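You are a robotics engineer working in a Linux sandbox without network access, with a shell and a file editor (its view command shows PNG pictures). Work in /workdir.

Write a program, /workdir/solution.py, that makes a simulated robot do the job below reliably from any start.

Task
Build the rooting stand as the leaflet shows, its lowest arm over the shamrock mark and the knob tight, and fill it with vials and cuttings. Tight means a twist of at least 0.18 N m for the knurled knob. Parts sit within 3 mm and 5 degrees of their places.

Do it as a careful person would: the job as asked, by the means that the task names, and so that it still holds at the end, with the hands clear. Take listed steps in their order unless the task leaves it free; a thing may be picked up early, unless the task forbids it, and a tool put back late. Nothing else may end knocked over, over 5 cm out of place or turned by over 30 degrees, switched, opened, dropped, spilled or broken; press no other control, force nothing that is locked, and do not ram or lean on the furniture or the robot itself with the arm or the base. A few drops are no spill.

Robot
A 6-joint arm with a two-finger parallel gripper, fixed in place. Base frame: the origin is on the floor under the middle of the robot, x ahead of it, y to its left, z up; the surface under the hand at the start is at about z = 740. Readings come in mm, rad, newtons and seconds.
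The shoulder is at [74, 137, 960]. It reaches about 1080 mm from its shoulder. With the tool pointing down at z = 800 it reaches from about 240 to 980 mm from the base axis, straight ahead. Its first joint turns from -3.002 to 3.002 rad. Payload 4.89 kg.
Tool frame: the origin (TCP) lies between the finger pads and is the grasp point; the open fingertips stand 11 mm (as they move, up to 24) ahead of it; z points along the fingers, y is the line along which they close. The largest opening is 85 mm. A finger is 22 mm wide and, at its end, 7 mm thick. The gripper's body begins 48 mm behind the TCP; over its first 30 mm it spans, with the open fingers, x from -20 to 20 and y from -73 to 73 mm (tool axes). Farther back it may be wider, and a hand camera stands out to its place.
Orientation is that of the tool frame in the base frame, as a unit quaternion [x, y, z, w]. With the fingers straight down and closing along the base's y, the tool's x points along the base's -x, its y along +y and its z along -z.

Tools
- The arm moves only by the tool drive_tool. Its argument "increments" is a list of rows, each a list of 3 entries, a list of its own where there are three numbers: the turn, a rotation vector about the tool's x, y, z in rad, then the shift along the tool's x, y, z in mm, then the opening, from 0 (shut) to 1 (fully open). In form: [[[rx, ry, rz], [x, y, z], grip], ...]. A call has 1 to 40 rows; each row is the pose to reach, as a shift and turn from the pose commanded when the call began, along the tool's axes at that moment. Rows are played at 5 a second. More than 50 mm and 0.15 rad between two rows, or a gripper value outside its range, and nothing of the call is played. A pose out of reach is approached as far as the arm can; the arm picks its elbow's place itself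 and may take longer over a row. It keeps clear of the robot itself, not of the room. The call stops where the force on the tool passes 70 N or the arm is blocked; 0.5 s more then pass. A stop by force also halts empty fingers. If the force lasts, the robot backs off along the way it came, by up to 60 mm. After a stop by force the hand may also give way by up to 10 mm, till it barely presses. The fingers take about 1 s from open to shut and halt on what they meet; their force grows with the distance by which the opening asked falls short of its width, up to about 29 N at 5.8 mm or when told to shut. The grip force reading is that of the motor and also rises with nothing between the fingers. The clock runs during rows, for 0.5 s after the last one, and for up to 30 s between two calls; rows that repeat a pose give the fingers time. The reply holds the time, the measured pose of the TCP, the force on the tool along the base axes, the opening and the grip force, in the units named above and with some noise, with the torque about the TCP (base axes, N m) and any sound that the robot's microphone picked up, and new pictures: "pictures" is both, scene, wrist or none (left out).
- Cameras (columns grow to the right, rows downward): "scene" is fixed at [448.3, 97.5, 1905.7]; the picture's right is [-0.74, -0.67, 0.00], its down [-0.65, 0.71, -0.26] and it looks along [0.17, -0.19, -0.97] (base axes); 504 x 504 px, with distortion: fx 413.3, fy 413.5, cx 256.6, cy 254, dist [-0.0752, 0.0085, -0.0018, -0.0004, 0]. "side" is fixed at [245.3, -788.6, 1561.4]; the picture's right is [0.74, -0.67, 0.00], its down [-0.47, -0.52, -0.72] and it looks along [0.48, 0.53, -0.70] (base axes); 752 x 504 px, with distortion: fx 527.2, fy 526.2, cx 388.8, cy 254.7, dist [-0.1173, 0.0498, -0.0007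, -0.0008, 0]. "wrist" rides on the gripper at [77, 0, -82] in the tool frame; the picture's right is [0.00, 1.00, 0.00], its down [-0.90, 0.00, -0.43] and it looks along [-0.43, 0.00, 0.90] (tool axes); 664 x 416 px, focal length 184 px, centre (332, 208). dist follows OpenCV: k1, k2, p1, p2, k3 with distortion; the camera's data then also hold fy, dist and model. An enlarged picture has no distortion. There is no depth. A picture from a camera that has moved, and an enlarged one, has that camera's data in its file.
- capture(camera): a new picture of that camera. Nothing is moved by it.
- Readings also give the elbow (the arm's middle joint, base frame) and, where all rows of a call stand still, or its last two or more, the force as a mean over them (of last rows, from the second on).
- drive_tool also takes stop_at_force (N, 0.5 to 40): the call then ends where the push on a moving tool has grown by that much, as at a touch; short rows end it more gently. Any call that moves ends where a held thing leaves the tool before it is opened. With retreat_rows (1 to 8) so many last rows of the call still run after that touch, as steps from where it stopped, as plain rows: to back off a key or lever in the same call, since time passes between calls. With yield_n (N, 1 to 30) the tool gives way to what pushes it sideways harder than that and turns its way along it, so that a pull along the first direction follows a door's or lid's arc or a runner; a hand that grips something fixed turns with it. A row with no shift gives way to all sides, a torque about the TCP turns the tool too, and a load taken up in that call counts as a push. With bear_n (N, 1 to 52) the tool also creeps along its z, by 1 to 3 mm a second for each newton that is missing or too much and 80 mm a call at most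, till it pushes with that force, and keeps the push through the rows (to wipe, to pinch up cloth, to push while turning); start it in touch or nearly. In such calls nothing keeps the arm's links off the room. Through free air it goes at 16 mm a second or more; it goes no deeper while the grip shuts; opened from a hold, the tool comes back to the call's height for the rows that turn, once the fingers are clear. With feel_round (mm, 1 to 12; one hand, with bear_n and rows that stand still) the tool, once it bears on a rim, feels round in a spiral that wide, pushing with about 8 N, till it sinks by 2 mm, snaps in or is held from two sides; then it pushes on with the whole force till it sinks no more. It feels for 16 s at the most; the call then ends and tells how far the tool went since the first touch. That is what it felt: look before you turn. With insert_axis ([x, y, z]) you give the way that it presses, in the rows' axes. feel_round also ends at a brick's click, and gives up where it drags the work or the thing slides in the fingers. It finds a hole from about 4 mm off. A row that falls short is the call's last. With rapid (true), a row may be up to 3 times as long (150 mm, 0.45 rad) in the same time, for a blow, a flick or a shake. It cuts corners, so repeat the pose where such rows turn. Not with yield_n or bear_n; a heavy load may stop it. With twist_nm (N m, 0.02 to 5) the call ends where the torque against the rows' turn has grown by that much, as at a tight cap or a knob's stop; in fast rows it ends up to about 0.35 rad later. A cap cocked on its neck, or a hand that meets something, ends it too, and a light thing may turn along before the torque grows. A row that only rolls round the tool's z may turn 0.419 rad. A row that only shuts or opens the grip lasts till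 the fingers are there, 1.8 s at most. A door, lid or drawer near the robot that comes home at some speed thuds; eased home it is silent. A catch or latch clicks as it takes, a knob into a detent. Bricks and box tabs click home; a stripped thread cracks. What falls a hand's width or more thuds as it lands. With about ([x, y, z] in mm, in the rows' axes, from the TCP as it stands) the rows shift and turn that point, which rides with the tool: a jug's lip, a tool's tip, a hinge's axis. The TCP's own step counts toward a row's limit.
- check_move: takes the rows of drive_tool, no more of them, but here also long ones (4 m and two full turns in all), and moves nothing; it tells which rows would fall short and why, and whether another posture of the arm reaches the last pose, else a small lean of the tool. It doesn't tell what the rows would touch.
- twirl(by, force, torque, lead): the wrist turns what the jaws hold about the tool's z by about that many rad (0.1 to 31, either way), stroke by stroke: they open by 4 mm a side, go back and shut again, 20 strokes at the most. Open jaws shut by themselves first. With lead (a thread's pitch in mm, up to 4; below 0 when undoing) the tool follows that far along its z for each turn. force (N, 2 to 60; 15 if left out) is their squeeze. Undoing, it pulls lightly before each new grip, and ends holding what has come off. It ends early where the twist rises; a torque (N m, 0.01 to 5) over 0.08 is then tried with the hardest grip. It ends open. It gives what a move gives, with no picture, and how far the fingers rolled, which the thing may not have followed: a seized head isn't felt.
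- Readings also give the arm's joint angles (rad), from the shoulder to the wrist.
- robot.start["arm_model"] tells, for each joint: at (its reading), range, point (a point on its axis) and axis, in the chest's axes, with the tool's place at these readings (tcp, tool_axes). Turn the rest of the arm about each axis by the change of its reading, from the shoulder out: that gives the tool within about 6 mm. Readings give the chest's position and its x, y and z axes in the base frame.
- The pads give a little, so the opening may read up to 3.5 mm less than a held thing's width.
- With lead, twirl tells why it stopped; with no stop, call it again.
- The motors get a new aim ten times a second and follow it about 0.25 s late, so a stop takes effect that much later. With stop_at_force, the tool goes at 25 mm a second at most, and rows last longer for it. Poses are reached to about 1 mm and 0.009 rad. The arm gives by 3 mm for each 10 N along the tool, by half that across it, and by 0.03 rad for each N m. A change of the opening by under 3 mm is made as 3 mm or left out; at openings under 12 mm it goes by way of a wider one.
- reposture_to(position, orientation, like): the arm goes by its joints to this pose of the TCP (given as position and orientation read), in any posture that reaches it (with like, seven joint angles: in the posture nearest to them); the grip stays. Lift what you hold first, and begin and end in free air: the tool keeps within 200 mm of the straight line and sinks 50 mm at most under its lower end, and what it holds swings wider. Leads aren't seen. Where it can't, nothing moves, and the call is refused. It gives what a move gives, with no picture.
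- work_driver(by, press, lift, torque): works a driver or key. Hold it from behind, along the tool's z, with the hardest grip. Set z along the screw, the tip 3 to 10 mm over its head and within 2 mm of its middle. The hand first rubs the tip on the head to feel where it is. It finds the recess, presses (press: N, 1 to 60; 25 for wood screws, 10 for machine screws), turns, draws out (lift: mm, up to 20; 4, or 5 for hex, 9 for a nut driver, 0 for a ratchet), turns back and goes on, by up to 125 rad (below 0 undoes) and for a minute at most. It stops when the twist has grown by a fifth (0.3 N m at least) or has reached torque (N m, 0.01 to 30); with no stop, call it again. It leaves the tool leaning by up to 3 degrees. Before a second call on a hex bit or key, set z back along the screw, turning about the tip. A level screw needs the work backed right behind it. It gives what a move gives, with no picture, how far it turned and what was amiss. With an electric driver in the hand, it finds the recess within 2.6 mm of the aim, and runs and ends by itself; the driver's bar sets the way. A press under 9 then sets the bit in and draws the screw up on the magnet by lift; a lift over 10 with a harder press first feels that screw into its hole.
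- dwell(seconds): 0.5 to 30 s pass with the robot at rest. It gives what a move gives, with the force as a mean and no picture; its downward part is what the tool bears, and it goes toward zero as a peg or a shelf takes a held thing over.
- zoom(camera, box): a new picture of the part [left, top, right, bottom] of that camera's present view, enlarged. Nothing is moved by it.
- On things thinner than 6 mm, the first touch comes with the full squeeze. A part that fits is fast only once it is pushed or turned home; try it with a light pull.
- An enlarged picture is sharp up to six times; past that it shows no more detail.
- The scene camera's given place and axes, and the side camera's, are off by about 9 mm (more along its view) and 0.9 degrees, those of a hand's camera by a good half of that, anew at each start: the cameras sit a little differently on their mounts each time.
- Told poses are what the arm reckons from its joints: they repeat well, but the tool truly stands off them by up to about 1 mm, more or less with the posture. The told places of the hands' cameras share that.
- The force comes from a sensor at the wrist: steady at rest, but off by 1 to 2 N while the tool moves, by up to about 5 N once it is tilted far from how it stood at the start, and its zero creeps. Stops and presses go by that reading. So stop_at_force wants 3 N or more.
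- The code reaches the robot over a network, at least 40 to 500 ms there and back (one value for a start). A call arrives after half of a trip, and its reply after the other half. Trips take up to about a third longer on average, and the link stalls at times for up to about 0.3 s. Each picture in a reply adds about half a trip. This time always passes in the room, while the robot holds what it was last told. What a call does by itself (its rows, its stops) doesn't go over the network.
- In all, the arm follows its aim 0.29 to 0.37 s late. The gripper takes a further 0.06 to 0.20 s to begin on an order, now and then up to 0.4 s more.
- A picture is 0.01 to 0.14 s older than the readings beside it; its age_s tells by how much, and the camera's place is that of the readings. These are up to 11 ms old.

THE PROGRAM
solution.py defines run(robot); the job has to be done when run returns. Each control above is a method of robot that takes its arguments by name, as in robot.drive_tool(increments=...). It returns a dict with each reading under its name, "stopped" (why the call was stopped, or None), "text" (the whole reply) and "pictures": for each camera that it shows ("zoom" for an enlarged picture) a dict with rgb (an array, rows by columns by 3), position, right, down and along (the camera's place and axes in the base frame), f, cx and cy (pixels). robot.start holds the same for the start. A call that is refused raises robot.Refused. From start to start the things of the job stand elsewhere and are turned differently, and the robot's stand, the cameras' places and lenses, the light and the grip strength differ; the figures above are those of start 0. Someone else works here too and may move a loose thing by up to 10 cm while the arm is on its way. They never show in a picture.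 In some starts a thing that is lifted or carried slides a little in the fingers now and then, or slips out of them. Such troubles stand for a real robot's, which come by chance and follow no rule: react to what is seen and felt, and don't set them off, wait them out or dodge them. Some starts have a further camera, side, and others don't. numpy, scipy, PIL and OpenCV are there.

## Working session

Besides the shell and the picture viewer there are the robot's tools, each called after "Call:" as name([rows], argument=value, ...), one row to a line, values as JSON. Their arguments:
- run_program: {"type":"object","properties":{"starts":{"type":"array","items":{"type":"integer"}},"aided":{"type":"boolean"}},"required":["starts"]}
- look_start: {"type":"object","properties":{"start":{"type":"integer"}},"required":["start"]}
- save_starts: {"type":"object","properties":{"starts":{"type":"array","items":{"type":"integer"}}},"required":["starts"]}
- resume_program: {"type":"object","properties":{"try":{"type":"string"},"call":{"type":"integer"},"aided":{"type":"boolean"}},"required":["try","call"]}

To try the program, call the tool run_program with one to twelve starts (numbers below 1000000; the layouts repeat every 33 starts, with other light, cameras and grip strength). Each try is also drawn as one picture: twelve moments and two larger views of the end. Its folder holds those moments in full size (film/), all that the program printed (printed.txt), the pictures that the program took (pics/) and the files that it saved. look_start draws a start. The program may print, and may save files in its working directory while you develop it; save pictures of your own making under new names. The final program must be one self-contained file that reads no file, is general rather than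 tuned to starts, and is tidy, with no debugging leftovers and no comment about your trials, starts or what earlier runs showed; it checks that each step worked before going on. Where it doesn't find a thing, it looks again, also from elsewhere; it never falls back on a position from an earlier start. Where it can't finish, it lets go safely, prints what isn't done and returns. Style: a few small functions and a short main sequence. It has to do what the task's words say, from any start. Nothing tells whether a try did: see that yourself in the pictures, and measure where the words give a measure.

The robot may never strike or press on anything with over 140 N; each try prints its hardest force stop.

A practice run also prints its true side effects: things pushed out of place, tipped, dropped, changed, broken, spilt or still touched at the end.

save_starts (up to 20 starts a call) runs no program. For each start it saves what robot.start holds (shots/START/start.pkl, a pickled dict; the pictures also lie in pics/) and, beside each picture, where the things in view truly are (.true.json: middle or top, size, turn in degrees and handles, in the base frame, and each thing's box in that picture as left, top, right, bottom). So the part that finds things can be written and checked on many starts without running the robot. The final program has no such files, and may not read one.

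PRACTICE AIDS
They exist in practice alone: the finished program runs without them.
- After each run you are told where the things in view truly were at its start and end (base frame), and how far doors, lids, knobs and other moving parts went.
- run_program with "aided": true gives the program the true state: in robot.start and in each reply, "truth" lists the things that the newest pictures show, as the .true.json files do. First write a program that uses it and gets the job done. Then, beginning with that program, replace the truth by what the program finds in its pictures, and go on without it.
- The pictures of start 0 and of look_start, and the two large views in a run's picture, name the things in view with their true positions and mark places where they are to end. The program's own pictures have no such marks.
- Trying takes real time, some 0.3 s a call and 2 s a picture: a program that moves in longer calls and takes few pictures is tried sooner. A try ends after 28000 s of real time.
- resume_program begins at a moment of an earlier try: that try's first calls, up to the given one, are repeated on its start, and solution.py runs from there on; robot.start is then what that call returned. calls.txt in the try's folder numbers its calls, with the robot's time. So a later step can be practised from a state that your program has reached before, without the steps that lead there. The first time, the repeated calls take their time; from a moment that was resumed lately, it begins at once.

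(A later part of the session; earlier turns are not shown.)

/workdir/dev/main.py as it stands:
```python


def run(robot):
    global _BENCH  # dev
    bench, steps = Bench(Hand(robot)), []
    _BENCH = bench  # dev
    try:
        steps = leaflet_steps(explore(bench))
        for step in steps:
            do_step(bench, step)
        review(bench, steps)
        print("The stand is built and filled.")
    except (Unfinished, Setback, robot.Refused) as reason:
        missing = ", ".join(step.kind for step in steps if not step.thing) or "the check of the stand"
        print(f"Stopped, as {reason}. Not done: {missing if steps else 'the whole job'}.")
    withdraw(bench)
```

Call:
run_program(starts=[0,1,3,4,5,9,12,13,14,17])

```text
start 0: the program ran to its end; ended at 1663 s after 643 calls; force stops 0; side effects: none; picture: runs/027_start0/film.png
truly, at the start (base frame, mm): marble foot middle [727.0, -58.0, 838.0], turned -95.0 degrees; foot collar middle [753.0, 79.0, 746.0], turned -26.0 degrees; long sleeve middle [625.0, 235.0, 760.0], turned -159.0 degrees; oak arm middle [652.0, 379.0, 746.0], turned 49.0 degrees; spacer ring middle [653.0, -199.0, 748.0], turned -139.0 degrees; oak arm middle [651.0, 142.0, 746.0], turned 140.0 degrees; spacer ring middle [883.0, 138.0, 748.0], turned -52.0 degrees; oak arm middle [874.0, 286.0, 746.0], turned -114.0 degrees; spacer ring middle [808.0, 169.0, 748.0], turned 92.0 degrees; oak arm middle [837.0, 417.0, 746.0], turned 165.0 degrees; top washer middle [861.0, 16.0, 744.0], turned -156.0 degrees; blue vial middle [871.0, -42.0, 776.0], turned 21.0 degrees; spider plantlet middle [715.0, -609.0, 753.0], turned -135.0 degrees; blue vial middle [558.0, -3.0, 776.0], turned -165.0 degrees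; purple cutting middle [552.0, -123.0, 754.0], turned 36.0 degrees; blue vial middle [840.0, -181.0, 776.0], turned -146.0 degrees
truly, at the end (base frame, mm): marble foot middle [727.0, -58.0, 838.0], turned -95.0 degrees; foot collar middle [726.0, -58.0, 772.0], turned 25.0 degrees; long sleeve middle [727.0, -58.0, 798.0], turned 164.0 degrees; oak arm middle [690.0, -55.0, 824.0], turned 175.0 degrees; spacer ring middle [727.0, -59.0, 894.0], turned -137.0 degrees; oak arm middle [730.0, -21.0, 908.0], turned 85.0 degrees; spacer ring middle [727.0, -58.0, 866.0], turned -75.0 degrees; oak arm middle [764.0, -61.0, 880.0], turned -5.0 degrees; spacer ring middle [727.0, -58.0, 838.0], turned 86.0 degrees; oak arm middle [724.0, -95.0, 852.0], turned -95.0 degrees; top washer middle [727.0, -59.0, 918.0], turned 164.0 degrees; blue vial middle [802.0, -64.0, 862.0], turned 21.0 degrees; spider plantlet middle [800.0, -61.0, 914.0], turned -32.0 degrees; blue vial middle [722.0, -132.0, 834.0], turned -146.0 degrees; purple cutting middle [725.0, -131.0, 886.0], turned 18.0 degrees; blue vial middle [653.0, -53.0, 806.0], turned 57.0 degrees
18 purple the way was blocked
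The stand is built and filled.

start 1: the program ran to its end; ended at 1464 s after 607 calls; force stops 0; side effects: none; picture: runs/027_start1/film.png
truly, at the start (base frame, mm): marble foot middle [199.0, 443.0, 838.0], turned 59.0 degrees; foot collar middle [-70.0, 802.0, 746.0], turned -43.0 degrees; long sleeve middle [270.0, 577.0, 760.0], turned -51.0 degrees; oak arm middle [106.0, 772.0, 746.0], turned 134.0 degrees; spacer ring middle [151.0, 678.0, 748.0], turned -129.0 degrees; oak arm middle [36.0, 490.0, 746.0], turned -149.0 degrees; spacer ring middle [283.0, 828.0, 748.0], turned 69.0 degrees; oak arm middle [150.0, 841.0, 746.0], turned -60.0 degrees; spacer ring middle [54.0, 625.0, 748.0], turned 68.0 degrees; oak arm middle [301.0, 964.0, 746.0], turned -161.0 degrees; top washer middle [224.0, 749.0, 744.0], turned -156.0 degrees; blue vial middle [542.0, 185.0, 776.0], turned -3.0 degrees; spider plantlet middle [338.0, 206.0, 754.0], turned 149.0 degrees; blue vial middle [715.0, 416.0, 776.0], turned -77.0 degrees; purple cutting middle [508.0, 477.0, 770.0], turned -124.0 degrees; blue vial middle [383.0, 619.0, 776.0], turned 111.0 degrees
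truly, at the end (base frame, mm): marble foot middle [199.0, 443.0, 838.0], turned 59.0 degrees; foot collar middle [199.0, 443.0, 772.0], turned -58.0 degrees; long sleeve middle [199.0, 443.0, 798.0], turned -56.0 degrees; oak arm middle [166.0, 462.0, 880.0], turned 149.0 degrees; spacer ring middle [199.0, 443.0, 894.0], turned -129.0 degrees; oak arm middle [218.0, 476.0, 852.0], turned 59.0 degrees; spacer ring middle [198.0, 443.0, 866.0], turned -19.0 degrees; oak arm middle [231.0, 425.0, 824.0], turned -31.0 degrees; spacer ring middle [198.0, 444.0, 838.0], turned 76.0 degrees; oak arm middle [180.0, 411.0, 908.0], turned -121.0 degrees; top washer middle [199.0, 444.0, 918.0], turned -155.0 degrees; blue vial middle [135.0, 482.0, 862.0], turned -56.0 degrees; spider plantlet middle [134.0, 479.0, 914.0], turned 115.0 degrees; blue vial middle [263.0, 405.0, 806.0], turned -109.0 degrees; purple cutting middle [235.0, 506.0, 886.0], turned -144.0 degrees; blue vial middle [162.0, 379.0, 890.0], turned -150.0 degrees
4 arm things are not where they were
The stand is built and filled.

start 3: the program ran to its end; ended at 705 s after 263 calls; force stops 0; side effects: none; picture: runs/027_start3/film.png
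truly, at the start (base frame, mm): marble foot middle [503.0, 463.0, 838.0], turned -49.0 degrees; foot collar middle [159.0, 453.0, 746.0], turned -124.0 degrees; long sleeve middle [385.0, 422.0, 760.0], turned 149.0 degrees; oak arm middle [30.0, 601.0, 746.0], turned -130.0 degrees; spacer ring middle [146.0, 718.0, 748.0], turned 144.0 degrees; oak arm middle [304.0, 787.0, 746.0], turned 151.0 degrees; spacer ring middle [151.0, 627.0, 748.0], turned 130.0 degrees; oak arm middle [9.0, 795.0, 746.0], turned -23.0 degrees; spacer ring middle [66.0, 467.0, 748.0], turned 161.0 degrees; oak arm middle [389.0, 593.0, 746.0], turned -43.0 degrees; top washer middle [301.0, 681.0, 744.0], turned 80.0 degrees; blue vial middle [532.0, 246.0, 776.0], turned 120.0 degrees; spider plantlet middle [800.0, 584.0, 753.0], turned -9.0 degrees; blue vial middle [632.0, 147.0, 776.0], turned 10.0 degrees; purple cutting middle [658.0, 384.0, 770.0], turned 48.0 degrees; blue vial middle [460.0, 329.0, 776.0], turned 109.0 degrees
truly, at the end (base frame, mm): marble foot middle [503.0, 463.0, 838.0], turned -49.0 degrees; foot collar middle [503.0, 463.0, 772.0], turned -125.0 degrees; long sleeve middle [503.0, 463.0, 798.0], turned 170.0 degrees; oak arm middle [475.0, 439.0, 822.0], turned -139.0 degrees; spacer ring middle [146.0, 718.0, 748.0], turned 144.0 degrees; oak arm middle [304.0, 787.0, 746.0], turned 151.0 degrees; spacer ring middle [151.0, 627.0, 748.0], turned 130.0 degrees; oak arm middle [9.0, 795.0, 746.0], turned -23.0 degrees; spacer ring middle [66.0, 467.0, 748.0], turned 161.0 degrees; oak arm middle [389.0, 593.0, 746.0], turned -43.0 degrees; top washer middle [301.0, 681.0, 744.0], turned 80.0 degrees; blue vial middle [532.0, 246.0, 776.0], turned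 120.0 degrees; spider plantlet middle [800.0, 584.0, 753.0], turned -9.0 degrees; blue vial middle [632.0, 147.0, 776.0], turned 10.0 degrees; purple cutting middle [658.0, 384.0, 770.0], turned 48.0 degrees; blue vial middle [460.0, 329.0, 776.0], turned 109.0 degrees
1 sleeve things are not where they were
1 sleeve things are not where they were
1 sleeve things are not where they were
1 sleeve things are not where they were
1 sleeve the grip is not free after all
3 spacer things are not where they were
3 spacer things are not where they were
3 spacer things are not where they were
3 spacer things are not where they were
3 spacer things are not where they were
3 spacer things are not where they were
3 spacer things are not where they were
3 spacer things are not where they were
3 spacer things are not where they were
3 spacer things are not where they were
Stopped, as spacer: things are not where they were. Not done: spacer, arm, spacer, arm, spacer, arm, washer, knob, vial, vial, vial, vial, spider, purple, spider, purple.

start 4: the program ran to its end; ended at 1432 s after 628 calls; force stops 0; side effects: none; picture: runs/027_start4/film.png
truly, at the start (base frame, mm): marble foot middle [388.0, 552.0, 838.0], turned -54.0 degrees; foot collar middle [244.0, 609.0, 746.0], turned -2.0 degrees; long sleeve middle [221.0, 766.0, 760.0], turned 163.0 degrees; oak arm middle [113.0, 834.0, 746.0], turned -60.0 degrees; spacer ring middle [205.0, 467.0, 748.0], turned -103.0 degrees; oak arm middle [92.0, 592.0, 746.0], turned 94.0 degrees; spacer ring middle [466.0, 664.0, 748.0], turned 80.0 degrees; oak arm middle [226.0, 890.0, 746.0], turned -63.0 degrees; spacer ring middle [265.0, 723.0, 748.0], turned 48.0 degrees; oak arm middle [343.0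, 966.0, 746.0], turned 148.0 degrees; top washer middle [191.0, 702.0, 744.0], turned 83.0 degrees; blue vial middle [305.0, 346.0, 776.0], turned 163.0 degrees; spider plantlet middle [282.0, 273.0, 757.0], turned 16.0 degrees; blue vial middle [366.0, 357.0, 776.0], turned 135.0 degrees; purple cutting middle [644.0, 362.0, 770.0], turned -135.0 degrees; blue vial middle [773.0, 215.0, 776.0], turned 156.0 degrees
truly, at the end (base frame, mm): marble foot middle [388.0, 552.0, 838.0], turned -54.0 degrees; foot collar middle [387.0, 552.0, 772.0], turned 77.0 degrees; long sleeve middle [388.0, 552.0, 798.0], turned 176.0 degrees; oak arm middle [410.0, 522.0, 852.0], turned -53.0 degrees; spacer ring middle [388.0, 552.0, 894.0], turned -90.0 degrees; oak arm middle [358.0, 530.0, 824.0], turned -144.0 degrees; spacer ring middle [388.0, 552.0, 866.0], turned 73.0 degrees; oak arm middle [418.0, 574.0, 880.0], turned 36.0 degrees; spacer ring middle [389.0, 552.0, 838.0], turned 54.0 degrees; oak arm middle [366.0, 582.0, 908.0], turned 125.0 degrees; top washer middle [388.0, 552.0, 918.0], turned 85.0 degrees; blue vial middle [345.0, 614.0, 890.0], turned -149.0 degrees; spider plantlet middle [448.0, 594.0, 914.0], turned 128.0 degrees; blue vial middle [328.0, 509.0, 806.0], turned -103.0 degrees; purple cutting middle [343.0, 615.0, 942.0], turned 135.0 degrees; blue vial middle [433.0, 492.0, 834.0], turned 175.0 degrees
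3 spacer things are not where they were
5 spacer things are not where they were
7 spacer things are not where they were
8 arm none is to be seen or reached
8 arm the grip missed
The stand is built and filled.

start 5: the program ran to its end; ended at 632 s after 283 calls; force stops 0; side effects: none; picture: runs/027_start5/film.png
truly, at the start (base frame, mm): marble foot middle [357.0, 612.0, 838.0], turned -45.0 degrees; foot collar middle [461.0, 680.0, 746.0], turned 76.0 degrees; long sleeve middle [117.0, 665.0, 760.0], turned -66.0 degrees; oak arm middle [-131.0, 773.0, 746.0], turned 147.0 degrees; spacer ring middle [263.0, 452.0, 748.0], turned 3.0 degrees; oak arm middle [23.0, 764.0, 746.0], turned -112.0 degrees; spacer ring middle [-54.0, 857.0, 748.0], turned 167.0 degrees; oak arm middle [126.0, 911.0, 746.0], turned -101.0 degrees; spacer ring middle [150.0, 520.0, 748.0], turned 54.0 degrees; oak arm middle [211.0, 978.0, 746.0], turned -57.0 degrees; top washer middle [276.0, 863.0, 744.0], turned -150.0 degrees; blue vial middle [726.0, 623.0, 776.0], turned -96.0 degrees; spider plantlet middle [489.0, 643.0, 755.0], turned -6.0 degrees; blue vial middle [329.0, 392.0, 776.0], turned 5.0 degrees; purple cutting middle [405.0, 490.0, 757.0], turned -69.0 degrees; blue vial middle [353.0, 456.0, 776.0], turned -176.0 degrees
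truly, at the end (base frame, mm): marble foot middle [357.0, 612.0, 838.0], turned -45.0 degrees; foot collar middle [-47.0, 591.0, 746.0], turned -128.0 degrees; long sleeve middle [117.0, 665.0, 760.0], turned -66.0 degrees; oak arm middle [-131.0, 773.0, 746.0], turned 147.0 degrees; spacer ring middle [263.0, 452.0, 748.0], turned 3.0 degrees; oak arm middle [23.0, 764.0, 746.0], turned -112.0 degrees; spacer ring middle [-54.0, 857.0, 748.0], turned 167.0 degrees; oak arm middle [126.0, 911.0, 746.0], turned -101.0 degrees; spacer ring middle [150.0, 520.0, 748.0], turned 54.0 degrees; oak arm middle [211.0, 978.0, 746.0], turned -57.0 degrees; top washer middle [276.0, 863.0, 744.0], turned -150.0 degrees; blue vial middle [726.0, 623.0, 776.0], turned -96.0 degrees; spider plantlet middle [527.0, 634.0, 757.0], turned 141.0 degrees; blue vial middle [329.0, 392.0, 776.0], turned 5.0 degrees; purple cutting middle [405.0, 490.0, 757.0], turned -69.0 degrees; blue vial middle [353.0, 456.0, 776.0], turned -176.0 degrees
Stopped, as collar: None. Not done: collar, sleeve, arm, spacer, arm, spacer, arm, spacer, arm, washer, knob, vial, vial, vial, vial, spider, purple, spider, purple.

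start 9: the program ran to its end; ended at 1726 s after 617 calls; force stops 0; side effects: none; picture: runs/027_start9/film.png
truly, at the start (base frame, mm): marble foot middle [376.0, 613.0, 838.0], turned -49.0 degrees; foot collar middle [144.0, 711.0, 746.0], turned 94.0 degrees; long sleeve middle [511.0, 557.0, 760.0], turned -128.0 degrees; oak arm middle [95.0, 873.0, 746.0], turned -105.0 degrees; spacer ring middle [302.0, 861.0, 748.0], turned 42.0 degrees; oak arm middle [-37.0, 665.0, 746.0], turned -157.0 degrees; spacer ring middle [88.0, 662.0, 748.0], turned -44.0 degrees; oak arm middle [148.0, 583.0, 746.0], turned -136.0 degrees; spacer ring middle [495.0, 672.0, 748.0], turned 38.0 degrees; oak arm middle [214.0, 960.0, 746.0], turned -20.0 degrees; top washer middle [266.0, 670.0, 744.0], turned 50.0 degrees; blue vial middle [387.0, 335.0, 776.0], turned 60.0 degrees; spider plantlet middle [164.0, 404.0, 757.0], turned -120.0 degrees; blue vial middle [373.0, 234.0, 776.0], turned 170.0 degrees; purple cutting middle [623.0, 248.0, 757.0], turned 78.0 degrees; blue vial middle [392.0, 772.0, 776.0], turned -72.0 degrees
truly, at the end (base frame, mm): marble foot middle [375.0, 613.0, 838.0], turned -49.0 degrees; foot collar middle [375.0, 613.0, 772.0], turned 90.0 degrees; long sleeve middle [375.0, 612.0, 798.0], turned -116.0 degrees; oak arm middle [403.0, 638.0, 880.0], turned 42.0 degrees; spacer ring middle [375.0, 613.0, 894.0], turned 43.0 degrees; oak arm middle [347.0, 588.0, 824.0], turned -139.0 degrees; spacer ring middle [376.0, 613.0, 838.0], turned -32.0 degrees; oak arm middle [400.0, 585.0, 852.0], turned -49.0 degrees; spacer ring middle [375.0, 613.0, 866.0], turned 35.0 degrees; oak arm middle [350.0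, 641.0, 908.0], turned 131.0 degrees; top washer middle [376.0, 613.0, 918.0], turned 40.0 degrees; blue vial middle [320.0, 564.0, 806.0], turned 174.0 degrees; spider plantlet middle [434.0, 661.0, 914.0], turned 162.0 degrees; blue vial middle [326.0, 669.0, 890.0], turned 174.0 degrees; purple cutting middle [424.0, 556.0, 886.0], turned -116.0 degrees; blue vial middle [432.0, 663.0, 862.0], turned -62.0 degrees
3 spacer the grip missed
8 arm the way was blocked
8 arm the way was blocked
The stand is built and filled.

start 12: the program ran to its end; ended at 1710 s after 706 calls; force stops 0; side effects: none; picture: runs/027_start12/film.png
truly, at the start (base frame, mm): marble foot middle [635.0, 230.0, 838.0], turned -90.0 degrees; foot collar middle [478.0, 289.0, 746.0], turned 166.0 degrees; long sleeve middle [681.0, 351.0, 760.0], turned -73.0 degrees; oak arm middle [352.0, 525.0, 746.0], turned 107.0 degrees; spacer ring middle [597.0, 447.0, 748.0], turned -61.0 degrees; oak arm middle [724.0, 466.0, 746.0], turned 3.0 degrees; spacer ring middle [848.0, 489.0, 748.0], turned -152.0 degrees; oak arm middle [575.0, 678.0, 746.0], turned 168.0 degrees; spacer ring middle [573.0, 536.0, 748.0], turned 157.0 degrees; oak arm middle [926.0, 550.0, 746.0], turned 5.0 degrees; top washer middle [726.0, 696.0, 744.0], turned -21.0 degrees; blue vial middle [415.0, 121.0, 776.0], turned -118.0 degrees; spider plantlet middle [764.0, 105.0, 753.0], turned -99.0 degrees; blue vial middle [766.0, 191.0, 776.0], turned 145.0 degrees; purple cutting middle [567.0, -189.0, 756.0], turned 89.0 degrees; blue vial middle [528.0, -220.0, 776.0], turned 46.0 degrees
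truly, at the end (base frame, mm): marble foot middle [635.0, 230.0, 838.0], turned -77.0 degrees; foot collar middle [635.0, 229.0, 772.0], turned 32.0 degrees; long sleeve middle [634.0, 231.0, 798.0], turned -73.0 degrees; oak arm middle [598.0, 222.0, 824.0], turned -167.0 degrees; spacer ring middle [635.0, 231.0, 866.0], turned -43.0 degrees; oak arm middle [643.0, 194.0, 852.0], turned -77.0 degrees; spacer ring middle [634.0, 230.0, 894.0], turned -144.0 degrees; oak arm middle [671.0, 239.0, 880.0], turned 13.0 degrees; spacer ring middle [635.0, 230.0, 838.0], turned 170.0 degrees; oak arm middle [626.0, 267.0, 908.0], turned 102.0 degrees; top washer middle [635.0, 229.0, 918.0], turned 6.0 degrees; blue vial middle [463.0, 536.0, 776.0], turned -88.0 degrees; spider plantlet middle [764.0, 105.0, 753.0], turned -99.0 degrees; blue vial middle [766.0, 191.0, 776.0], turned 145.0 degrees; purple cutting middle [567.0, -189.0, 756.0], turned 89.0 degrees; blue vial middle [314.0, 386.0, 776.0], turned 138.0 degrees
1 sleeve things are not where they were
1 sleeve things are not where they were
1 sleeve things are not where they were
1 sleeve things are not where they were
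1 sleeve things are not where they were
1 sleeve things are not where they were
1 sleeve things are not where they were
3 spacer things are not where they were
3 spacer things are not where they were
3 spacer things are not where they were
3 spacer things are not where they were
3 spacer things are not where they were
4 arm it slipped out
4 arm it slipped out
5 spacer things are not where they were
9 washer things are not where they were
11 vial it did not go home
11 vial it did not go home
11 vial it did not go home
11 vial it did not go home
11 vial it did not go home
11 vial it did not go home
11 vial it did not go home
Stopped, as vial: it did not go home. Not done: vial, vial, vial, vial, spider, purple, spider, purple.

start 13: the program ran to its end; ended at 1128 s after 469 calls; force stops 0; side effects: none; picture: runs/027_start13/film.png
truly, at the start (base frame, mm): marble foot middle [388.0, 520.0, 838.0], turned -51.0 degrees; foot collar middle [372.0, 356.0, 746.0], turned -41.0 degrees; long sleeve middle [473.0, 632.0, 760.0], turned -48.0 degrees; oak arm middle [200.0, 546.0, 746.0], turned -134.0 degrees; spacer ring middle [296.0, 684.0, 748.0], turned 12.0 degrees; oak arm middle [59.0, 733.0, 746.0], turned -48.0 degrees; spacer ring middle [359.0, 904.0, 748.0], turned 41.0 degrees; oak arm middle [168.0, 757.0, 746.0], turned -23.0 degrees; spacer ring middle [307.0, 801.0, 748.0], turned -149.0 degrees; oak arm middle [208.0, 870.0, 746.0], turned 143.0 degrees; top washer middle [429.0, 669.0, 744.0], turned -89.0 degrees; blue vial middle [386.0, 271.0, 776.0], turned 44.0 degrees; spider plantlet middle [490.0, 215.0, 753.0], turned 5.0 degrees; blue vial middle [688.0, 455.0, 776.0], turned -29.0 degrees; purple cutting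 middle [804.0, 587.0, 757.0], turned 172.0 degrees; blue vial middle [353.0, 228.0, 776.0], turned -47.0 degrees
truly, at the end (base frame, mm): marble foot middle [388.0, 520.0, 838.0], turned -51.0 degrees; foot collar middle [389.0, 520.0, 772.0], turned -44.0 degrees; long sleeve middle [388.0, 519.0, 798.0], turned -51.0 degrees; oak arm middle [360.0, 496.0, 824.0], turned -141.0 degrees; spacer ring middle [389.0, 520.0, 838.0], turned 4.0 degrees; oak arm middle [412.0, 491.0, 852.0], turned -51.0 degrees; spacer ring middle [388.0, 520.0, 866.0], turned 29.0 degrees; oak arm middle [417.0, 544.0, 880.0], turned 39.0 degrees; spacer ring middle [388.0, 520.0, 894.0], turned -138.0 degrees; oak arm middle [365.0, 549.0, 908.0], turned 129.0 degrees; top washer middle [388.0, 520.0, 918.0], turned -111.0 degrees; blue vial middle [446.0, 567.0, 862.0], turned 39.0 degrees; spider plantlet middle [331.0, 474.0, 858.0], turned -103.0 degrees; blue vial middle [330.0, 472.0, 806.0], turned -132.0 degrees; purple cutting middle [809.0, 607.0, 757.0], turned 149.0 degrees; blue vial middle [341.0, 578.0, 890.0], turned -41.0 degrees
5 spacer things are not where they were
18 purple there is no free way
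18 purple there is no free way
18 purple there is no free way
18 purple there is no free way
18 purple there is no free way
18 purple there is no free way
18 purple there is no free way
18 purple there is no free way
18 purple there is no free way
18 purple there is no free way
Stopped, as purple: there is no free way. Not done: purple.

start 14: the program ran to its end; ended at 1350 s after 574 calls; force stops 0; side effects: none; picture: runs/027_start14/film.png
truly, at the start (base frame, mm): marble foot middle [735.0, -323.0, 838.0], turned -126.0 degrees; foot collar middle [648.0, -157.0, 746.0], turned -54.0 degrees; long sleeve middle [903.0, 105.0, 760.0], turned -61.0 degrees; oak arm middle [736.0, -76.0, 746.0], turned -122.0 degrees; spacer ring middle [916.0, -214.0, 748.0], turned -149.0 degrees; oak arm middle [870.0, 6.0, 746.0], turned 122.0 degrees; spacer ring middle [783.0, 84.0, 748.0], turned -38.0 degrees; oak arm middle [977.0, -84.0, 746.0], turned 175.0 degrees; spacer ring middle [546.0, -69.0, 748.0], turned -67.0 degrees; oak arm middle [1087.0, -296.0, 746.0], turned -45.0 degrees; top washer middle [799.0, -196.0, 744.0], turned 180.0 degrees; blue vial middle [573.0, -565.0, 776.0], turned -146.0 degrees; spider plantlet middle [435.0, -418.0, 773.0], turned 62.0 degrees; blue vial middle [362.0, -589.0, 776.0], turned 73.0 degrees; purple cutting middle [277.0, -413.0, 757.0], turned -50.0 degrees; blue vial middle [628.0, -227.0, 776.0], turned -134.0 degrees
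truly, at the end (base frame, mm): marble foot middle [736.0, -323.0, 838.0], turned -126.0 degrees; foot collar middle [735.0, -322.0, 772.0], turned 169.0 degrees; long sleeve middle [735.0, -323.0, 798.0], turned -51.0 degrees; oak arm middle [706.0, -300.0, 824.0], turned 144.0 degrees; spacer ring middle [736.0, -323.0, 894.0], turned -161.0 degrees; oak arm middle [714.0, -353.0, 852.0], turned -126.0 degrees; spacer ring middle [736.0, -322.0, 866.0], turned -72.0 degrees; oak arm middle [766.0, -344.0, 880.0], turned -36.0 degrees; spacer ring middle [736.0, -323.0, 838.0], turned -69.0 degrees; oak arm middle [758.0, -292.0, 908.0], turned 54.0 degrees; top washer middle [735.0, -323.0, 918.0], turned 170.0 degrees; blue vial middle [780.0, -262.0, 890.0], turned -117.0 degrees; spider plantlet middle [674.0, -278.0, 858.0], turned 26.0 degrees; blue vial middle [692.0, -383.0, 834.0], turned 55.0 degrees; purple cutting middle [689.0, -381.0, 886.0], turned 153.0 degrees; blue vial middle [797.0, -366.0, 862.0], turned -126.0 degrees
1 sleeve things are not where they were
6 arm things are not where they were
The stand is built and filled.

start 17: the program ran to its end; ended at 1477 s after 645 calls; force stops 0; side effects: none; picture: runs/027_start17/film.png
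truly, at the start (base frame, mm): marble foot middle [437.0, 496.0, 838.0], turned -38.0 degrees; foot collar middle [82.0, 629.0, 746.0], turned -48.0 degrees; long sleeve middle [307.0, 785.0, 760.0], turned -62.0 degrees; oak arm middle [277.0, 412.0, 746.0], turned 31.0 degrees; spacer ring middle [283.0, 661.0, 748.0], turned -145.0 degrees; oak arm middle [245.0, 521.0, 746.0], turned -148.0 degrees; spacer ring middle [311.0, 865.0, 748.0], turned 131.0 degrees; oak arm middle [202.0, 806.0, 746.0], turned 80.0 degrees; spacer ring middle [125.0, 713.0, 748.0], turned 98.0 degrees; oak arm middle [402.0, 894.0, 746.0], turned 150.0 degrees; top washer middle [342.0, 641.0, 744.0], turned 166.0 degrees; blue vial middle [488.0, 614.0, 776.0], turned 77.0 degrees; spider plantlet middle [537.0, 341.0, 756.0], turned 85.0 degrees; blue vial middle [849.0, 227.0, 776.0], turned 115.0 degrees; purple cutting middle [454.0, 94.0, 757.0], turned -33.0 degrees; blue vial middle [597.0, 403.0, 776.0], turned -111.0 degrees
truly, at the end (base frame, mm): marble foot middle [437.0, 496.0, 838.0], turned -38.0 degrees; foot collar middle [437.0, 495.0, 772.0], turned 141.0 degrees; long sleeve middle [437.0, 496.0, 798.0], turned -1.0 degrees; oak arm middle [466.0, 473.0, 852.0], turned -38.0 degrees; spacer ring middle [437.0, 495.0, 866.0], turned -168.0 degrees; oak arm middle [413.0, 466.0, 824.0], turned -128.0 degrees; spacer ring middle [437.0, 495.0, 894.0], turned 112.0 degrees; oak arm middle [460.0, 525.0, 880.0], turned 52.0 degrees; spacer ring middle [437.0, 496.0, 838.0], turned 97.0 degrees; oak arm middle [407.0, 518.0, 908.0], turned 142.0 degrees; top washer middle [437.0, 496.0, 918.0], turned 1.0 degrees; blue vial middle [377.0, 541.0, 890.0],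 turned 72.0 degrees; spider plantlet middle [391.0, 434.0, 858.0], turned 122.0 degrees; blue vial middle [391.0, 437.0, 806.0], turned 178.0 degrees; purple cutting middle [374.0, 539.0, 942.0], turned -165.0 degrees; blue vial middle [495.0, 450.0, 834.0], turned -69.0 degrees
5 spacer things are not where they were
The stand is built and filled.
```

```bash
cd /workdir; T(){ grep -v "  play" runs/027_start$1/trace.txt; }; echo == 3; T 3 | grep -v " view " | cut -c1-330 | head -24; echo == 5;  T 5 | grep -v " view " | cut -c1-260 | head -34
```

```text
== 3
  63 calibrated 0.84 [502.09, 463.76, 740.96] [-2.33, 4.67, -8.35, 0.0, 0.0, -0.01] facing 49.73
 424 map [[foot [503.0, 464.0, 839.0] 0.84] [tall rack [650.0, 276.0, 762.0] 0.86] [low rack [575.0, 350.0, 757.0] 0.80] [knob [415.0, 246.0, 752.0] 0.89] [vial [703.0, 476.0, 777.0] 0.86] [sleeve [384.0, 422.0, 761.0] 0.85] [vial [531.0, 246.0, 777.0] 0.84] [vial [631.0, 148.0, 777.0] 0.84] [vial [459.0, 329.0, 777.0] 0.84] [sp
 424 STEP 0 collar 0
 425 choice collar [158.0, 453.0, 747.0] cost 3.07 grip 2.46 place 0.29 tilt 54 at [-10.0, 0.0, 23.0]
 439 homing 0.88 0.87 [-0.63, -1.48, -0.0] []
 441 homing 0.70 0.65 [0.13, -0.83, 0.08] []
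 449 load 0.80 0.80 [0.12, -0.06, -0.73] [0.01, 1.67, 0.0]
 456 stand 0.60 [0.14, 0.81, 0.01] -0.37
 457 load 0.78 0.78 [0.21, 0.04, -0.11] [-0.01, -1.32, -0.02]
 472 slid [0.47, -0.31, 0.81] [0.2, 0.6, 1.3]
 475 seated collar 1 0.86 [-0.22, 0.32, 0.66] [-1.11, -1.13, -0.02]
 475 STEP 1 sleeve 0
 477 choice sleeve [384.0, 422.0, 761.0] cost 0.79 grip 0.67 place 0.12 tilt 54 at [-11.0, 0.0, 47.0]
 480 homing 0.04 0.07 [0.61, -0.09, 0.0] []
 492 map [[foot [503.0, 463.0, 839.0] 0.60] [collar [503.0, 463.0, 773.0] 0.00] [low rack [575.0, 350.0, 757.0] 0.80] [knob [415.0, 246.0, 752.0] 0.89] [vial [531.0, 246.0, 777.0] 0.84] [arm [388.0, 594.0, 747.0] 0.70] [sleeve [384.0, 422.0, 761.0] 0.90] [vial [460.0, 329.0, 777.0] 0.89]]
 492 SETBACK things are not where they were
 492 STEP 1 sleeve 1
 493 choice sleeve [384.0, 422.0, 761.0] cost 1.02 grip 0.67 place 0.12 tilt 54 at [-11.0, 0.0, 47.0]
 496 homing 0.24 0.24 [-0.9, 0.14, -0.0] []
 511 map [[foot [503.0, 463.0, 839.0] 0.60] [collar [503.0, 463.0, 773.0] 0.00] [low rack [575.0, 350.0, 757.0] 0.80] [knob [415.0, 246.0, 752.0] 0.89] [vial [531.0, 246.0, 777.0] 0.84] [arm [388.0, 594.0, 747.0] 0.70] [vial [460.0, 329.0, 777.0] 0.89] [sleeve [384.0, 422.0, 761.0] 0.88]]
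 511 SETBACK things are not where they were
 511 STEP 1 sleeve 2
 512 choice sleeve [384.0, 422.0, 761.0] cost 1.55 grip 0.67 place 0.12 tilt 54 at [-11.0, 0.0, 47.0]
 518 homing 0.20 0.19 [-0.13, -0.68, -0.0] []
== 5
  60 calibrated 0.76 [356.98, 611.25, 740.24] [2.35, -2.81, 1.63, -0.01, -0.0, 0.0] facing 62.00
 418 map [[foot [357.0, 610.0, 838.0] 0.76] [tall rack [614.0, 381.0, 761.0] 0.87] [low rack [540.0, 455.0, 756.0] 0.86] [spacer [263.0, 450.0, 748.0] 0.91] [knob [286.0, 283.0, 751.0] 0.90] [vial [768.0, 380.0, 776.0] 0.88] [spacer [150.0, 519.0, 748.0] 0.87]
 418 STEP 0 collar 0
 420 choice collar [462.0, 679.0, 746.0] cost 15.58 grip 3.04 place inf tilt 27 at [-1.0, 0.0, 26.0]
 434 homing 0.90 0.90 [-1.05, -1.52, -0.01] []
 436 homing 0.80 0.74 [-1.32, -1.09, 0.03] []
 443 load 0.75 0.75 [0.38, -0.5, -1.07] [0.08, -0.8, 0.03]
 443 put down collar [-48.42, 589.77, 740.24] 0.37
 466 map [[spacer [150.0, 519.0, 748.0] 0.87] [sleeve [118.0, 664.0, 760.0] 0.86] [arm [-130.0, 773.0, 746.0] 0.78] [arm [24.0, 763.0, 746.0] 0.73] [collar [-49.0, 590.0, 746.0] 0.76]]
 466 STEP 0 collar 1
 466 choice collar [-49.0, 590.0, 746.0] cost 3.02 grip 2.46 place 0.25 tilt 54 at [-10.0, 0.0, 23.0]
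 469 homing 0.79 0.81 [2.86, -0.69, -0.01] []
 471 homing 0.66 0.61 [2.5, -1.1, 0.03] []
 477 load 0.55 0.85 [2.77, -1.42, -3.22] [1.79, 26.12, 1.34]
 477 put down collar [-48.42, 589.77, 744.24] 4.18
 496 map [[spacer [150.0, 519.0, 748.0] 0.87] [sleeve [118.0, 664.0, 760.0] 0.86] [arm [-130.0, 773.0, 746.0] 0.78] [arm [24.0, 763.0, 746.0] 0.73] [collar [-47.0, 591.0, 746.0] 0.75]]
 496 STEP 0 collar 2
 497 choice collar [-47.0, 591.0, 746.0] cost 3.02 grip 2.46 place 0.25 tilt 54 at [-10.0, 0.0, 23.0]
 499 homing 0.86 0.85 [1.51, 0.14, 0.01] []
 501 homing 0.65 0.53 [1.7, 0.06, 0.02] []
 508 load 0.78 0.78 [2.45, -0.37, -0.5] [0.05, 0.17, 0.08]
 518 stand 0.55 [-0.59, -1.9, 0.0] 0.06
 518 load 0.84 0.84 [0.69, -0.31, -0.98] [0.02, -1.27, 0.06]
 518 put down collar [-48.42, 589.77, 744.24] 4.33
 540 map [[spacer [150.0, 519.0, 748.0] 0.87] [sleeve [118.0, 664.0, 760.0] 0.86] [arm [-130.0, 773.0, 746.0] 0.78] [arm [24.0, 763.0, 746.0] 0.73] [collar [-49.0, 590.0, 746.0] 0.76]]
 540 STEP 0 collar 3
 541 choice collar [-49.0, 590.0, 746.0] cost 3.02 grip 2.46 place 0.25 tilt 54 at [-10.0, 0.0, 23.0]
 544 homing 0.86 0.85 [1.75, -0.2, 0.01] []
 545 homing 0.65 0.53 [1.9, -0.08, 0.02] []
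 553 load 0.77 0.77 [1.91, -0.38, -1.23] [0.05, 0.08, 0.07]
 558 stand 0.71 [-1.16, 3.11, 0.03] 0.01
 558 load 0.85 0.85 [0.7, -0.3, -1.01] [0.03, -0.82, 0.05]
 558 put down collar [-48.42, 589.77, 744.24] 4.31
 579 map [[spacer [150.0, 519.0, 748.0] 0.87] [sleeve [118.0, 664.0, 760.0] 0.86] [arm [-130.0, 773.0, 746.0] 0.78] [arm [24.0, 763.0, 746.0] 0.73] [collar [-46.0, 589.0, 746.0] 0.75]]
```

```bash
cd /workdir && ls && ls dev && wc -l dev/p*.py dev/main.py && cat mk.sh && cat dev/p0_dev.py dev/p1_geom.py dev/p2_shapes.py
```

```text
__pycache__
dev
mk.sh
pics
runs
shots
solution.py
start0
an.py
an2.py
dbg.py
dims.py
exp_cycles.py
kin0.py
lib0.py
main.py
main_exp.py
main_probe.py
main_resume.py
main_survey.py
mont.py
p0_dev.py
p1_geom.py
p2_shapes.py
p3_see.py
p4_find.py
p5_hand.py
p6_bench.py
p7_plan.py
p8_act.py
p9_job.py
resume.json
resume_head.py
rp.py
show.py
sub.py
t1.py
t10.py
t11.py
t2.py
t3.py
t4.py
t5.py
t6.py
t7.py
t8.py
t9.py
t_cal.py
t_col.py
t_cork.py
t_dims.py
t_find.py
t_kin.py
t_leaf.py
t_map.py
t_sham.py
t_show.py
t_tab.py
   18 dev/p0_dev.py
  109 dev/p1_geom.py
  126 dev/p2_shapes.py
  230 dev/p3_see.py
  177 dev/p4_find.py
  243 dev/p5_hand.py
  176 dev/p6_bench.py
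  129 dev/p7_plan.py
  228 dev/p8_act.py
   51 dev/p9_job.py
   16 dev/main.py
 1503 total
#!/bin/sh
cd /workdir && cat dev/p[0-9]_*.py dev/$1 > solution.py && python3 -m py_compile solution.py && wc -l solution.py
import pickle, time
_LOG = open('trace.txt', 'w'); _KEPT = []; _T0 = time.time()
def _fmt(x):
    import numpy as np
    if isinstance(x, np.ndarray): return str(np.round(x, 2).tolist())
    if isinstance(x, (float, np.floating)): return '%.2f' % x
    if isinstance(x, (list, tuple)): return '[' + ' '.join(map(_fmt, x)) + ']'
    return str(x)
def trace(*a):
    _LOG.write('%4d ' % (time.time() - _T0) + ' '.join(map(_fmt, a)) + '\n'); _LOG.flush()
def keep(picture, hand):
    import cv2
    d = dict(picture); d['rgb'] = cv2.imencode('.png', picture['rgb'])[1]
    b = globals().get('_BENCH'); n = len(_KEPT); _KEPT.append(0)
    st = None if b is None else dict(level=b.level, stand=[(t.kind, t.pose) for t in b.stand], loose=[(t.kind, t.pose) for t in b.loose], boards=[(t.kind, t.pose) for t in b.boards or ()])
    with open('views.pkl', 'ab') as f:
        pickle.dump(dict(n=n, pic=d, tool=hand.pose, width=hand.width, mount=hand.camera.mount, grey=hand.camera.grey, load=hand.load and (hand.load.kind, hand.load.pose), state=st), f)
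    trace('view', n)
import contextlib
import itertools

import cv2
import numpy as np
from scipy import ndimage
from scipy.spatial import ConvexHull, cKDTree
from scipy.spatial.transform import Rotation

# Lengths are in mm, poses are 4 x 4 matrices in the base frame.
UP = np.array([0.0, 0.0, 1.0])


# ---------------------------------------------------------------- geometry

def turn(axis, degrees):
    """Rotation about the x, y or z axis as a pose; degrees may be an array."""
    angle = np.radians(degrees)
    i, j = {"x": (1, 2), "y": (2, 0), "z": (0, 1)}[axis]
    pose = np.zeros(np.shape(angle) + (4, 4)) + np.eye(4)
    pose[..., i, i] = pose[..., j, j] = np.cos(angle)
    pose[..., j, i], pose[..., i, j] = np.sin(angle), -np.sin(angle)
    return pose


def shift(x=0.0, y=0.0, z=0.0):
    offset = np.stack(np.broadcast_arrays(x, y, z), -1)
    pose = np.zeros(offset.shape[:-1] + (4, 4)) + np.eye(4)
    pose[..., :3, 3] = offset
    return pose


def screw(vector):
    """Pose from a shift and a rotation vector."""
    pose = shift(*vector[:3])
    pose[:3, :3] = Rotation.from_rotvec(vector[3:]).as_matrix()
    return pose


def unscrew(pose):
    return np.r_[pose[:3, 3], Rotation.from_matrix(pose[:3, :3]).as_rotvec()]


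def apply(pose, points):
    return points @ np.swapaxes(pose[..., :3, :3], -1, -2) + pose[..., None, :3, 3]


def pointing(heading, tilt):
    """Tool pointing down, then tilted towards its heading; a positive tilt has the camera on top."""
    return turn("z", heading) @ turn("x", 180) @ turn("y", tilt)


def grid(*axes):
    return [a.ravel() for a in np.meshgrid(*axes, indexing="ij")]


def bearing(vector):
    return np.degrees(np.arctan2(vector[1], vector[0]))


inv, norm = np.linalg.inv, np.linalg.norm


# ---------------------------------------------------------------- the arm

class Kinematics:
    """Closed-form model of the arm in its elbow-up, wrist-down posture."""
    UPPER, FORE, SIDE, WRIST, TOOL = 425.0, 392.0, 134.0, 100.0, 242.0
    MOUNT = turn("x", -90) @ turn("z", 180)
    LEAST_LIFT = ((20, 30, 45, 80, 110, 125), (-45, -20, -13, -9, 0, 12))

    def __init__(self, start):
        model = start["arm_model"]
        self.shoulder = np.add(start["chest position"], model["point"][0])
        self.low, self.high = np.degrees(np.delete(model["range"], 2, 0)).T + [[4], [-4]]
        self.low[[0, 2, 4]], self.high[[0, 2, 4]] = (-104, 14, 14), (120, 150, 143)

    def joints(self, tool):
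        """Joint angles in degrees for tool poses; NaN where out of reach or too near the robot's body."""
        wrist = tool[..., :3, 3] - self.TOOL * tool[..., :3, 2] - self.shoulder
        with np.errstate(invalid="ignore"):
            radial = np.sqrt(wrist[..., 0] ** 2 + wrist[..., 1] ** 2 - self.SIDE ** 2)
            pan = np.degrees(np.arctan2(wrist[..., 1], wrist[..., 0]) - np.arctan2(self.SIDE, radial))
            local = turn("z", -pan) @ tool
            pitch = np.arctan2(-local[..., 0, 2], -local[..., 2, 2])
            swing = np.degrees(np.arccos(local[..., 1, 2]))
            out, up = radial - self.WRIST * np.cos(pitch), wrist[..., 2] + self.WRIST * np.sin(pitch)
            elbow = np.arccos((out ** 2 + up ** 2 - self.UPPER ** 2 - self.FORE ** 2) / (2 * self.UPPER * self.FORE))
            lift = np.arctan2(out, up) - np.arctan2(self.FORE * np.sin(elbow), self.UPPER + self.FORE * np.cos(elbow))
            lift, elbow, pitch = np.degrees([lift, elbow, pitch])
            rest = turn("x", swing) @ turn("y", -pitch) @ local @ self.MOUNT.T
            roll = np.degrees(np.arctan2(rest[..., 0, 2], rest[..., 0, 0]))
            q = np.stack([pan, lift, elbow, lift + elbow - pitch, swing, roll], -1)
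            valid = ((q > self.low) & (q < self.high)).all(-1) & (lift > np.interp(pan, *self.LEAST_LIFT))
        valid &= norm(tool[..., :2, 3] - self.shoulder[:2], axis=-1) > 235
        return np.where(valid[..., None], q, np.nan)

    def strain(self, q):
        """A cost that grows as joints near their ends."""
        return (np.clip(1 - np.minimum(q - self.low, self.high - q) / 20, 0, 1) ** 2).sum(-1)

    def frames(self, q):
        """Poses of the forearm's end, the wrist link and the tool."""
        fore = (shift(*self.shoulder) @ turn("z", q[..., 0]) @ turn("y", q[..., 1]) @ shift(z=self.UPPER)
                @ turn("y", q[..., 2]) @ shift(z=self.FORE))
        link = fore @ shift(y=self.SIDE) @ turn("y", -q[..., 3])
        tool = (link @ shift(x=self.WRIST) @ turn("x", -q[..., 4]) @ turn("y", q[..., 5])
                @ shift(y=self.TOOL) @ self.MOUNT)
        return fore, link, tool


# ---------------------------------------------------------------- the things

def circle(radius, z, x=0.0, first=0, last=360):
    angle = np.radians(np.arange(first, last + 1e-6, 10))
    return np.c_[x + radius * np.cos(angle), radius * np.sin(angle), np.full(len(angle), z)]


def oblong(half_x, half_y, z):
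    return np.array([[1, 1, 0], [-1, 1, 0], [-1, -1, 0], [1, -1, 0], [1, 1, 0]]) * [half_x, half_y, 0] + [0.0, 0.0, z]


def lathe(*profile):
    return [circle(radius, z) for radius, z in profile]


def along(loop, spacing):
    """Evenly spaced points on a closed loop, and the loop's direction at each."""
    sides = np.diff(loop, axis=0)
    ends = np.cumsum(norm(sides, axis=1))
    count = int(np.clip(ends[-1] / spacing, 8, 120))
    way = (np.arange(count) + 0.5) * ends[-1] / count
    k = np.searchsorted(ends, way)
    heading = sides[k] / norm(sides[k], axis=1, keepdims=True)
    return loop[k + 1] - heading * (ends[k] - way)[:, None], heading


class Solid:
    """A convex piece of a thing, in one colour; a crisp one has a true outline."""

    def __init__(self, colour, loops, crisp=True):
        self.colour, self.crisp, self.corners = colour, crisp, np.vstack(loops)
        self.faces = np.unique(ConvexHull(self.corners).equations.round(4), axis=0)
        self.low, self.high = self.corners.min(0), self.corners.max(0)

    def depth(self, points):
        """How far inside the points lie; negative outside."""
        return -(points @ self.faces[:, :3].T + self.faces[:, 3]).max(-1)

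    def crossing(self, eye, points, margin):
        """Where the rays from eye enter the solid, 1 being at the points; infinite for a miss."""
        rate = (points - eye) @ self.faces[:, :3].T
        with np.errstate(divide="ignore", invalid="ignore"):
            reach = (margin - self.faces[:, :3] @ eye - self.faces[:, 3]) / rate
        enter, leave = np.where(rate < 0, reach, 0).max(1), np.where(rate >= 0, reach, np.inf).min(1)
        return np.where(enter < leave, enter, np.inf)

    def filling(self, spacing):
        """Points spread through the solid and over its surface."""
        steps = np.maximum(np.ceil((self.high - self.low) / spacing).astype(int), 1) + 1
        points = np.stack(grid(*map(np.linspace, self.low, self.high, steps)), -1)
        points = points[self.depth(points) > -0.7 * spacing]
        for _ in range(3):
            beyond = points @ self.faces[:, :3].T + self.faces[:, 3]
            points = points - np.maximum(beyond.max(1), 0)[:, None] * self.faces[beyond.argmax(1), :3]
        return points


class Shape:
    """Solids and holes in a thing's own frame: z up, the origin under its middle."""

    def __init__(self, solids, holes=(), spacing=3.0):
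        self.solids, self.holes, self.colour = solids, holes, solids[0].colour
        self.cloud = np.vstack([solid.filling(spacing) for solid in solids])
        self.low, self.high = self.cloud.min(0), self.cloud.max(0)
        self.middle, self.radius = (self.low + self.high) / 2, norm(self.high - self.low) / 2


def ring(colour, bore, *profile):
    return Shape([Solid(colour, lathe(*profile))], [lathe((bore, 1), (bore, profile[-1][1] - 1))])


def cutting(colour):
    return Shape([Solid("oak", lathe((13, 0), (13, 13.5))), Solid("oak", lathe((7, -11), (9.2, 0))),
                  Solid("stem", lathe((2, -33), (2, -11))),
                  Solid(colour, lathe((3, 14), (20, 40), (22, 58), (10, 68)), crisp=False)])


def arm_outline(z):
    return np.vstack([circle(17.7, z, 75, -90, 90), oblong(17.5, 17.9, z)[1:3]])


def shamrock_leaf(direction):
    lobes = [circle(3.8, z, 11.7) + [0, y, 0] for y in (-3.7, 3.7) for z in (26, 26.1)] + [[[2, 0, 26]]]
    return Solid("green", [apply(shift(49) @ turn("z", direction), np.vstack(lobes))])


SHAPES = {
    "foot": Shape([Solid("marble", lathe((75, 0), (75, 23), (72, 26))),
                   Solid("post", [oblong(6, 6, 26), oblong(6, 6, 175.5), oblong(4, 4, 181.5)]),
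                   Solid("post", lathe((4, 181.5), (4, 194.5), (3, 195.5))),
                   *map(shamrock_leaf, (68, 180, -68))], spacing=4.0),
    "collar": ring("brass", 9.7, (22, 0), (22, 6.5), (19, 9.5), (15, 11.3), (10, 12)),
    "washer": ring("brass", 9.6, (14.7, 0), (15.7, 1), (15.7, 8), (14.7, 9)),
    "sleeve": ring("green", 9, (13, 0), (14, 1), (14, 39), (13, 40)),
    "spacer": ring("green", 9, (13, 0), (14, 1), (14, 15), (13, 16)),
    "knob": Shape([Solid("green", lathe((15.3, 0), (15.3, 17), (11, 21), (4, 22)))]),
    "arm": Shape([Solid("oak", [arm_outline(0), arm_outline(12)])],
                 [[oblong(6.5, 6.5, 0.5), oblong(6.5, 6.5, 11.5)], [circle(12.7, 0.5, 75), circle(12.7, 11.5, 75)]]),
    "vial": Shape([Solid("blue", lathe((15, 60), (15, 72))), Solid("blue", lathe((10.3, 0), (13, 60)))]),
    "spider": cutting("leaf"),
    "purple": cutting("purple"),
    "tall rack": Shape([Solid("wood", [oblong(130, 28, 0), oblong(130, 28, 42)])], spacing=5.0),
    "low rack": Shape([Solid("wood", [oblong(117.5, 28, 0), oblong(117.5, 28, 32)])], spacing=5.0),
    "leaflet": Shape([Solid("paper", [apply(turn("y", -30) @ shift(z=148.5) @ turn("y", 90), oblong(148.5, 210, z))
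                                      for z in (0, -3)])], spacing=8.0),
}
CUTTINGS = ("spider", "purple")


class Thing:
    def __init__(self, kind, pose):
        self.kind, self.shape, self.pose, self.support = kind, SHAPES[kind], pose, 0.0

    @property
    def middle(self):
        return apply(self.pose, self.shape.middle)[0]

    @property
    def cloud(self):
        return apply(self.pose, self.shape.cloud)

    def depth(self, points):
        """How far inside the thing's main solid the points lie."""
        return self.shape.solids[0].depth(apply(inv(self.pose), points))
```

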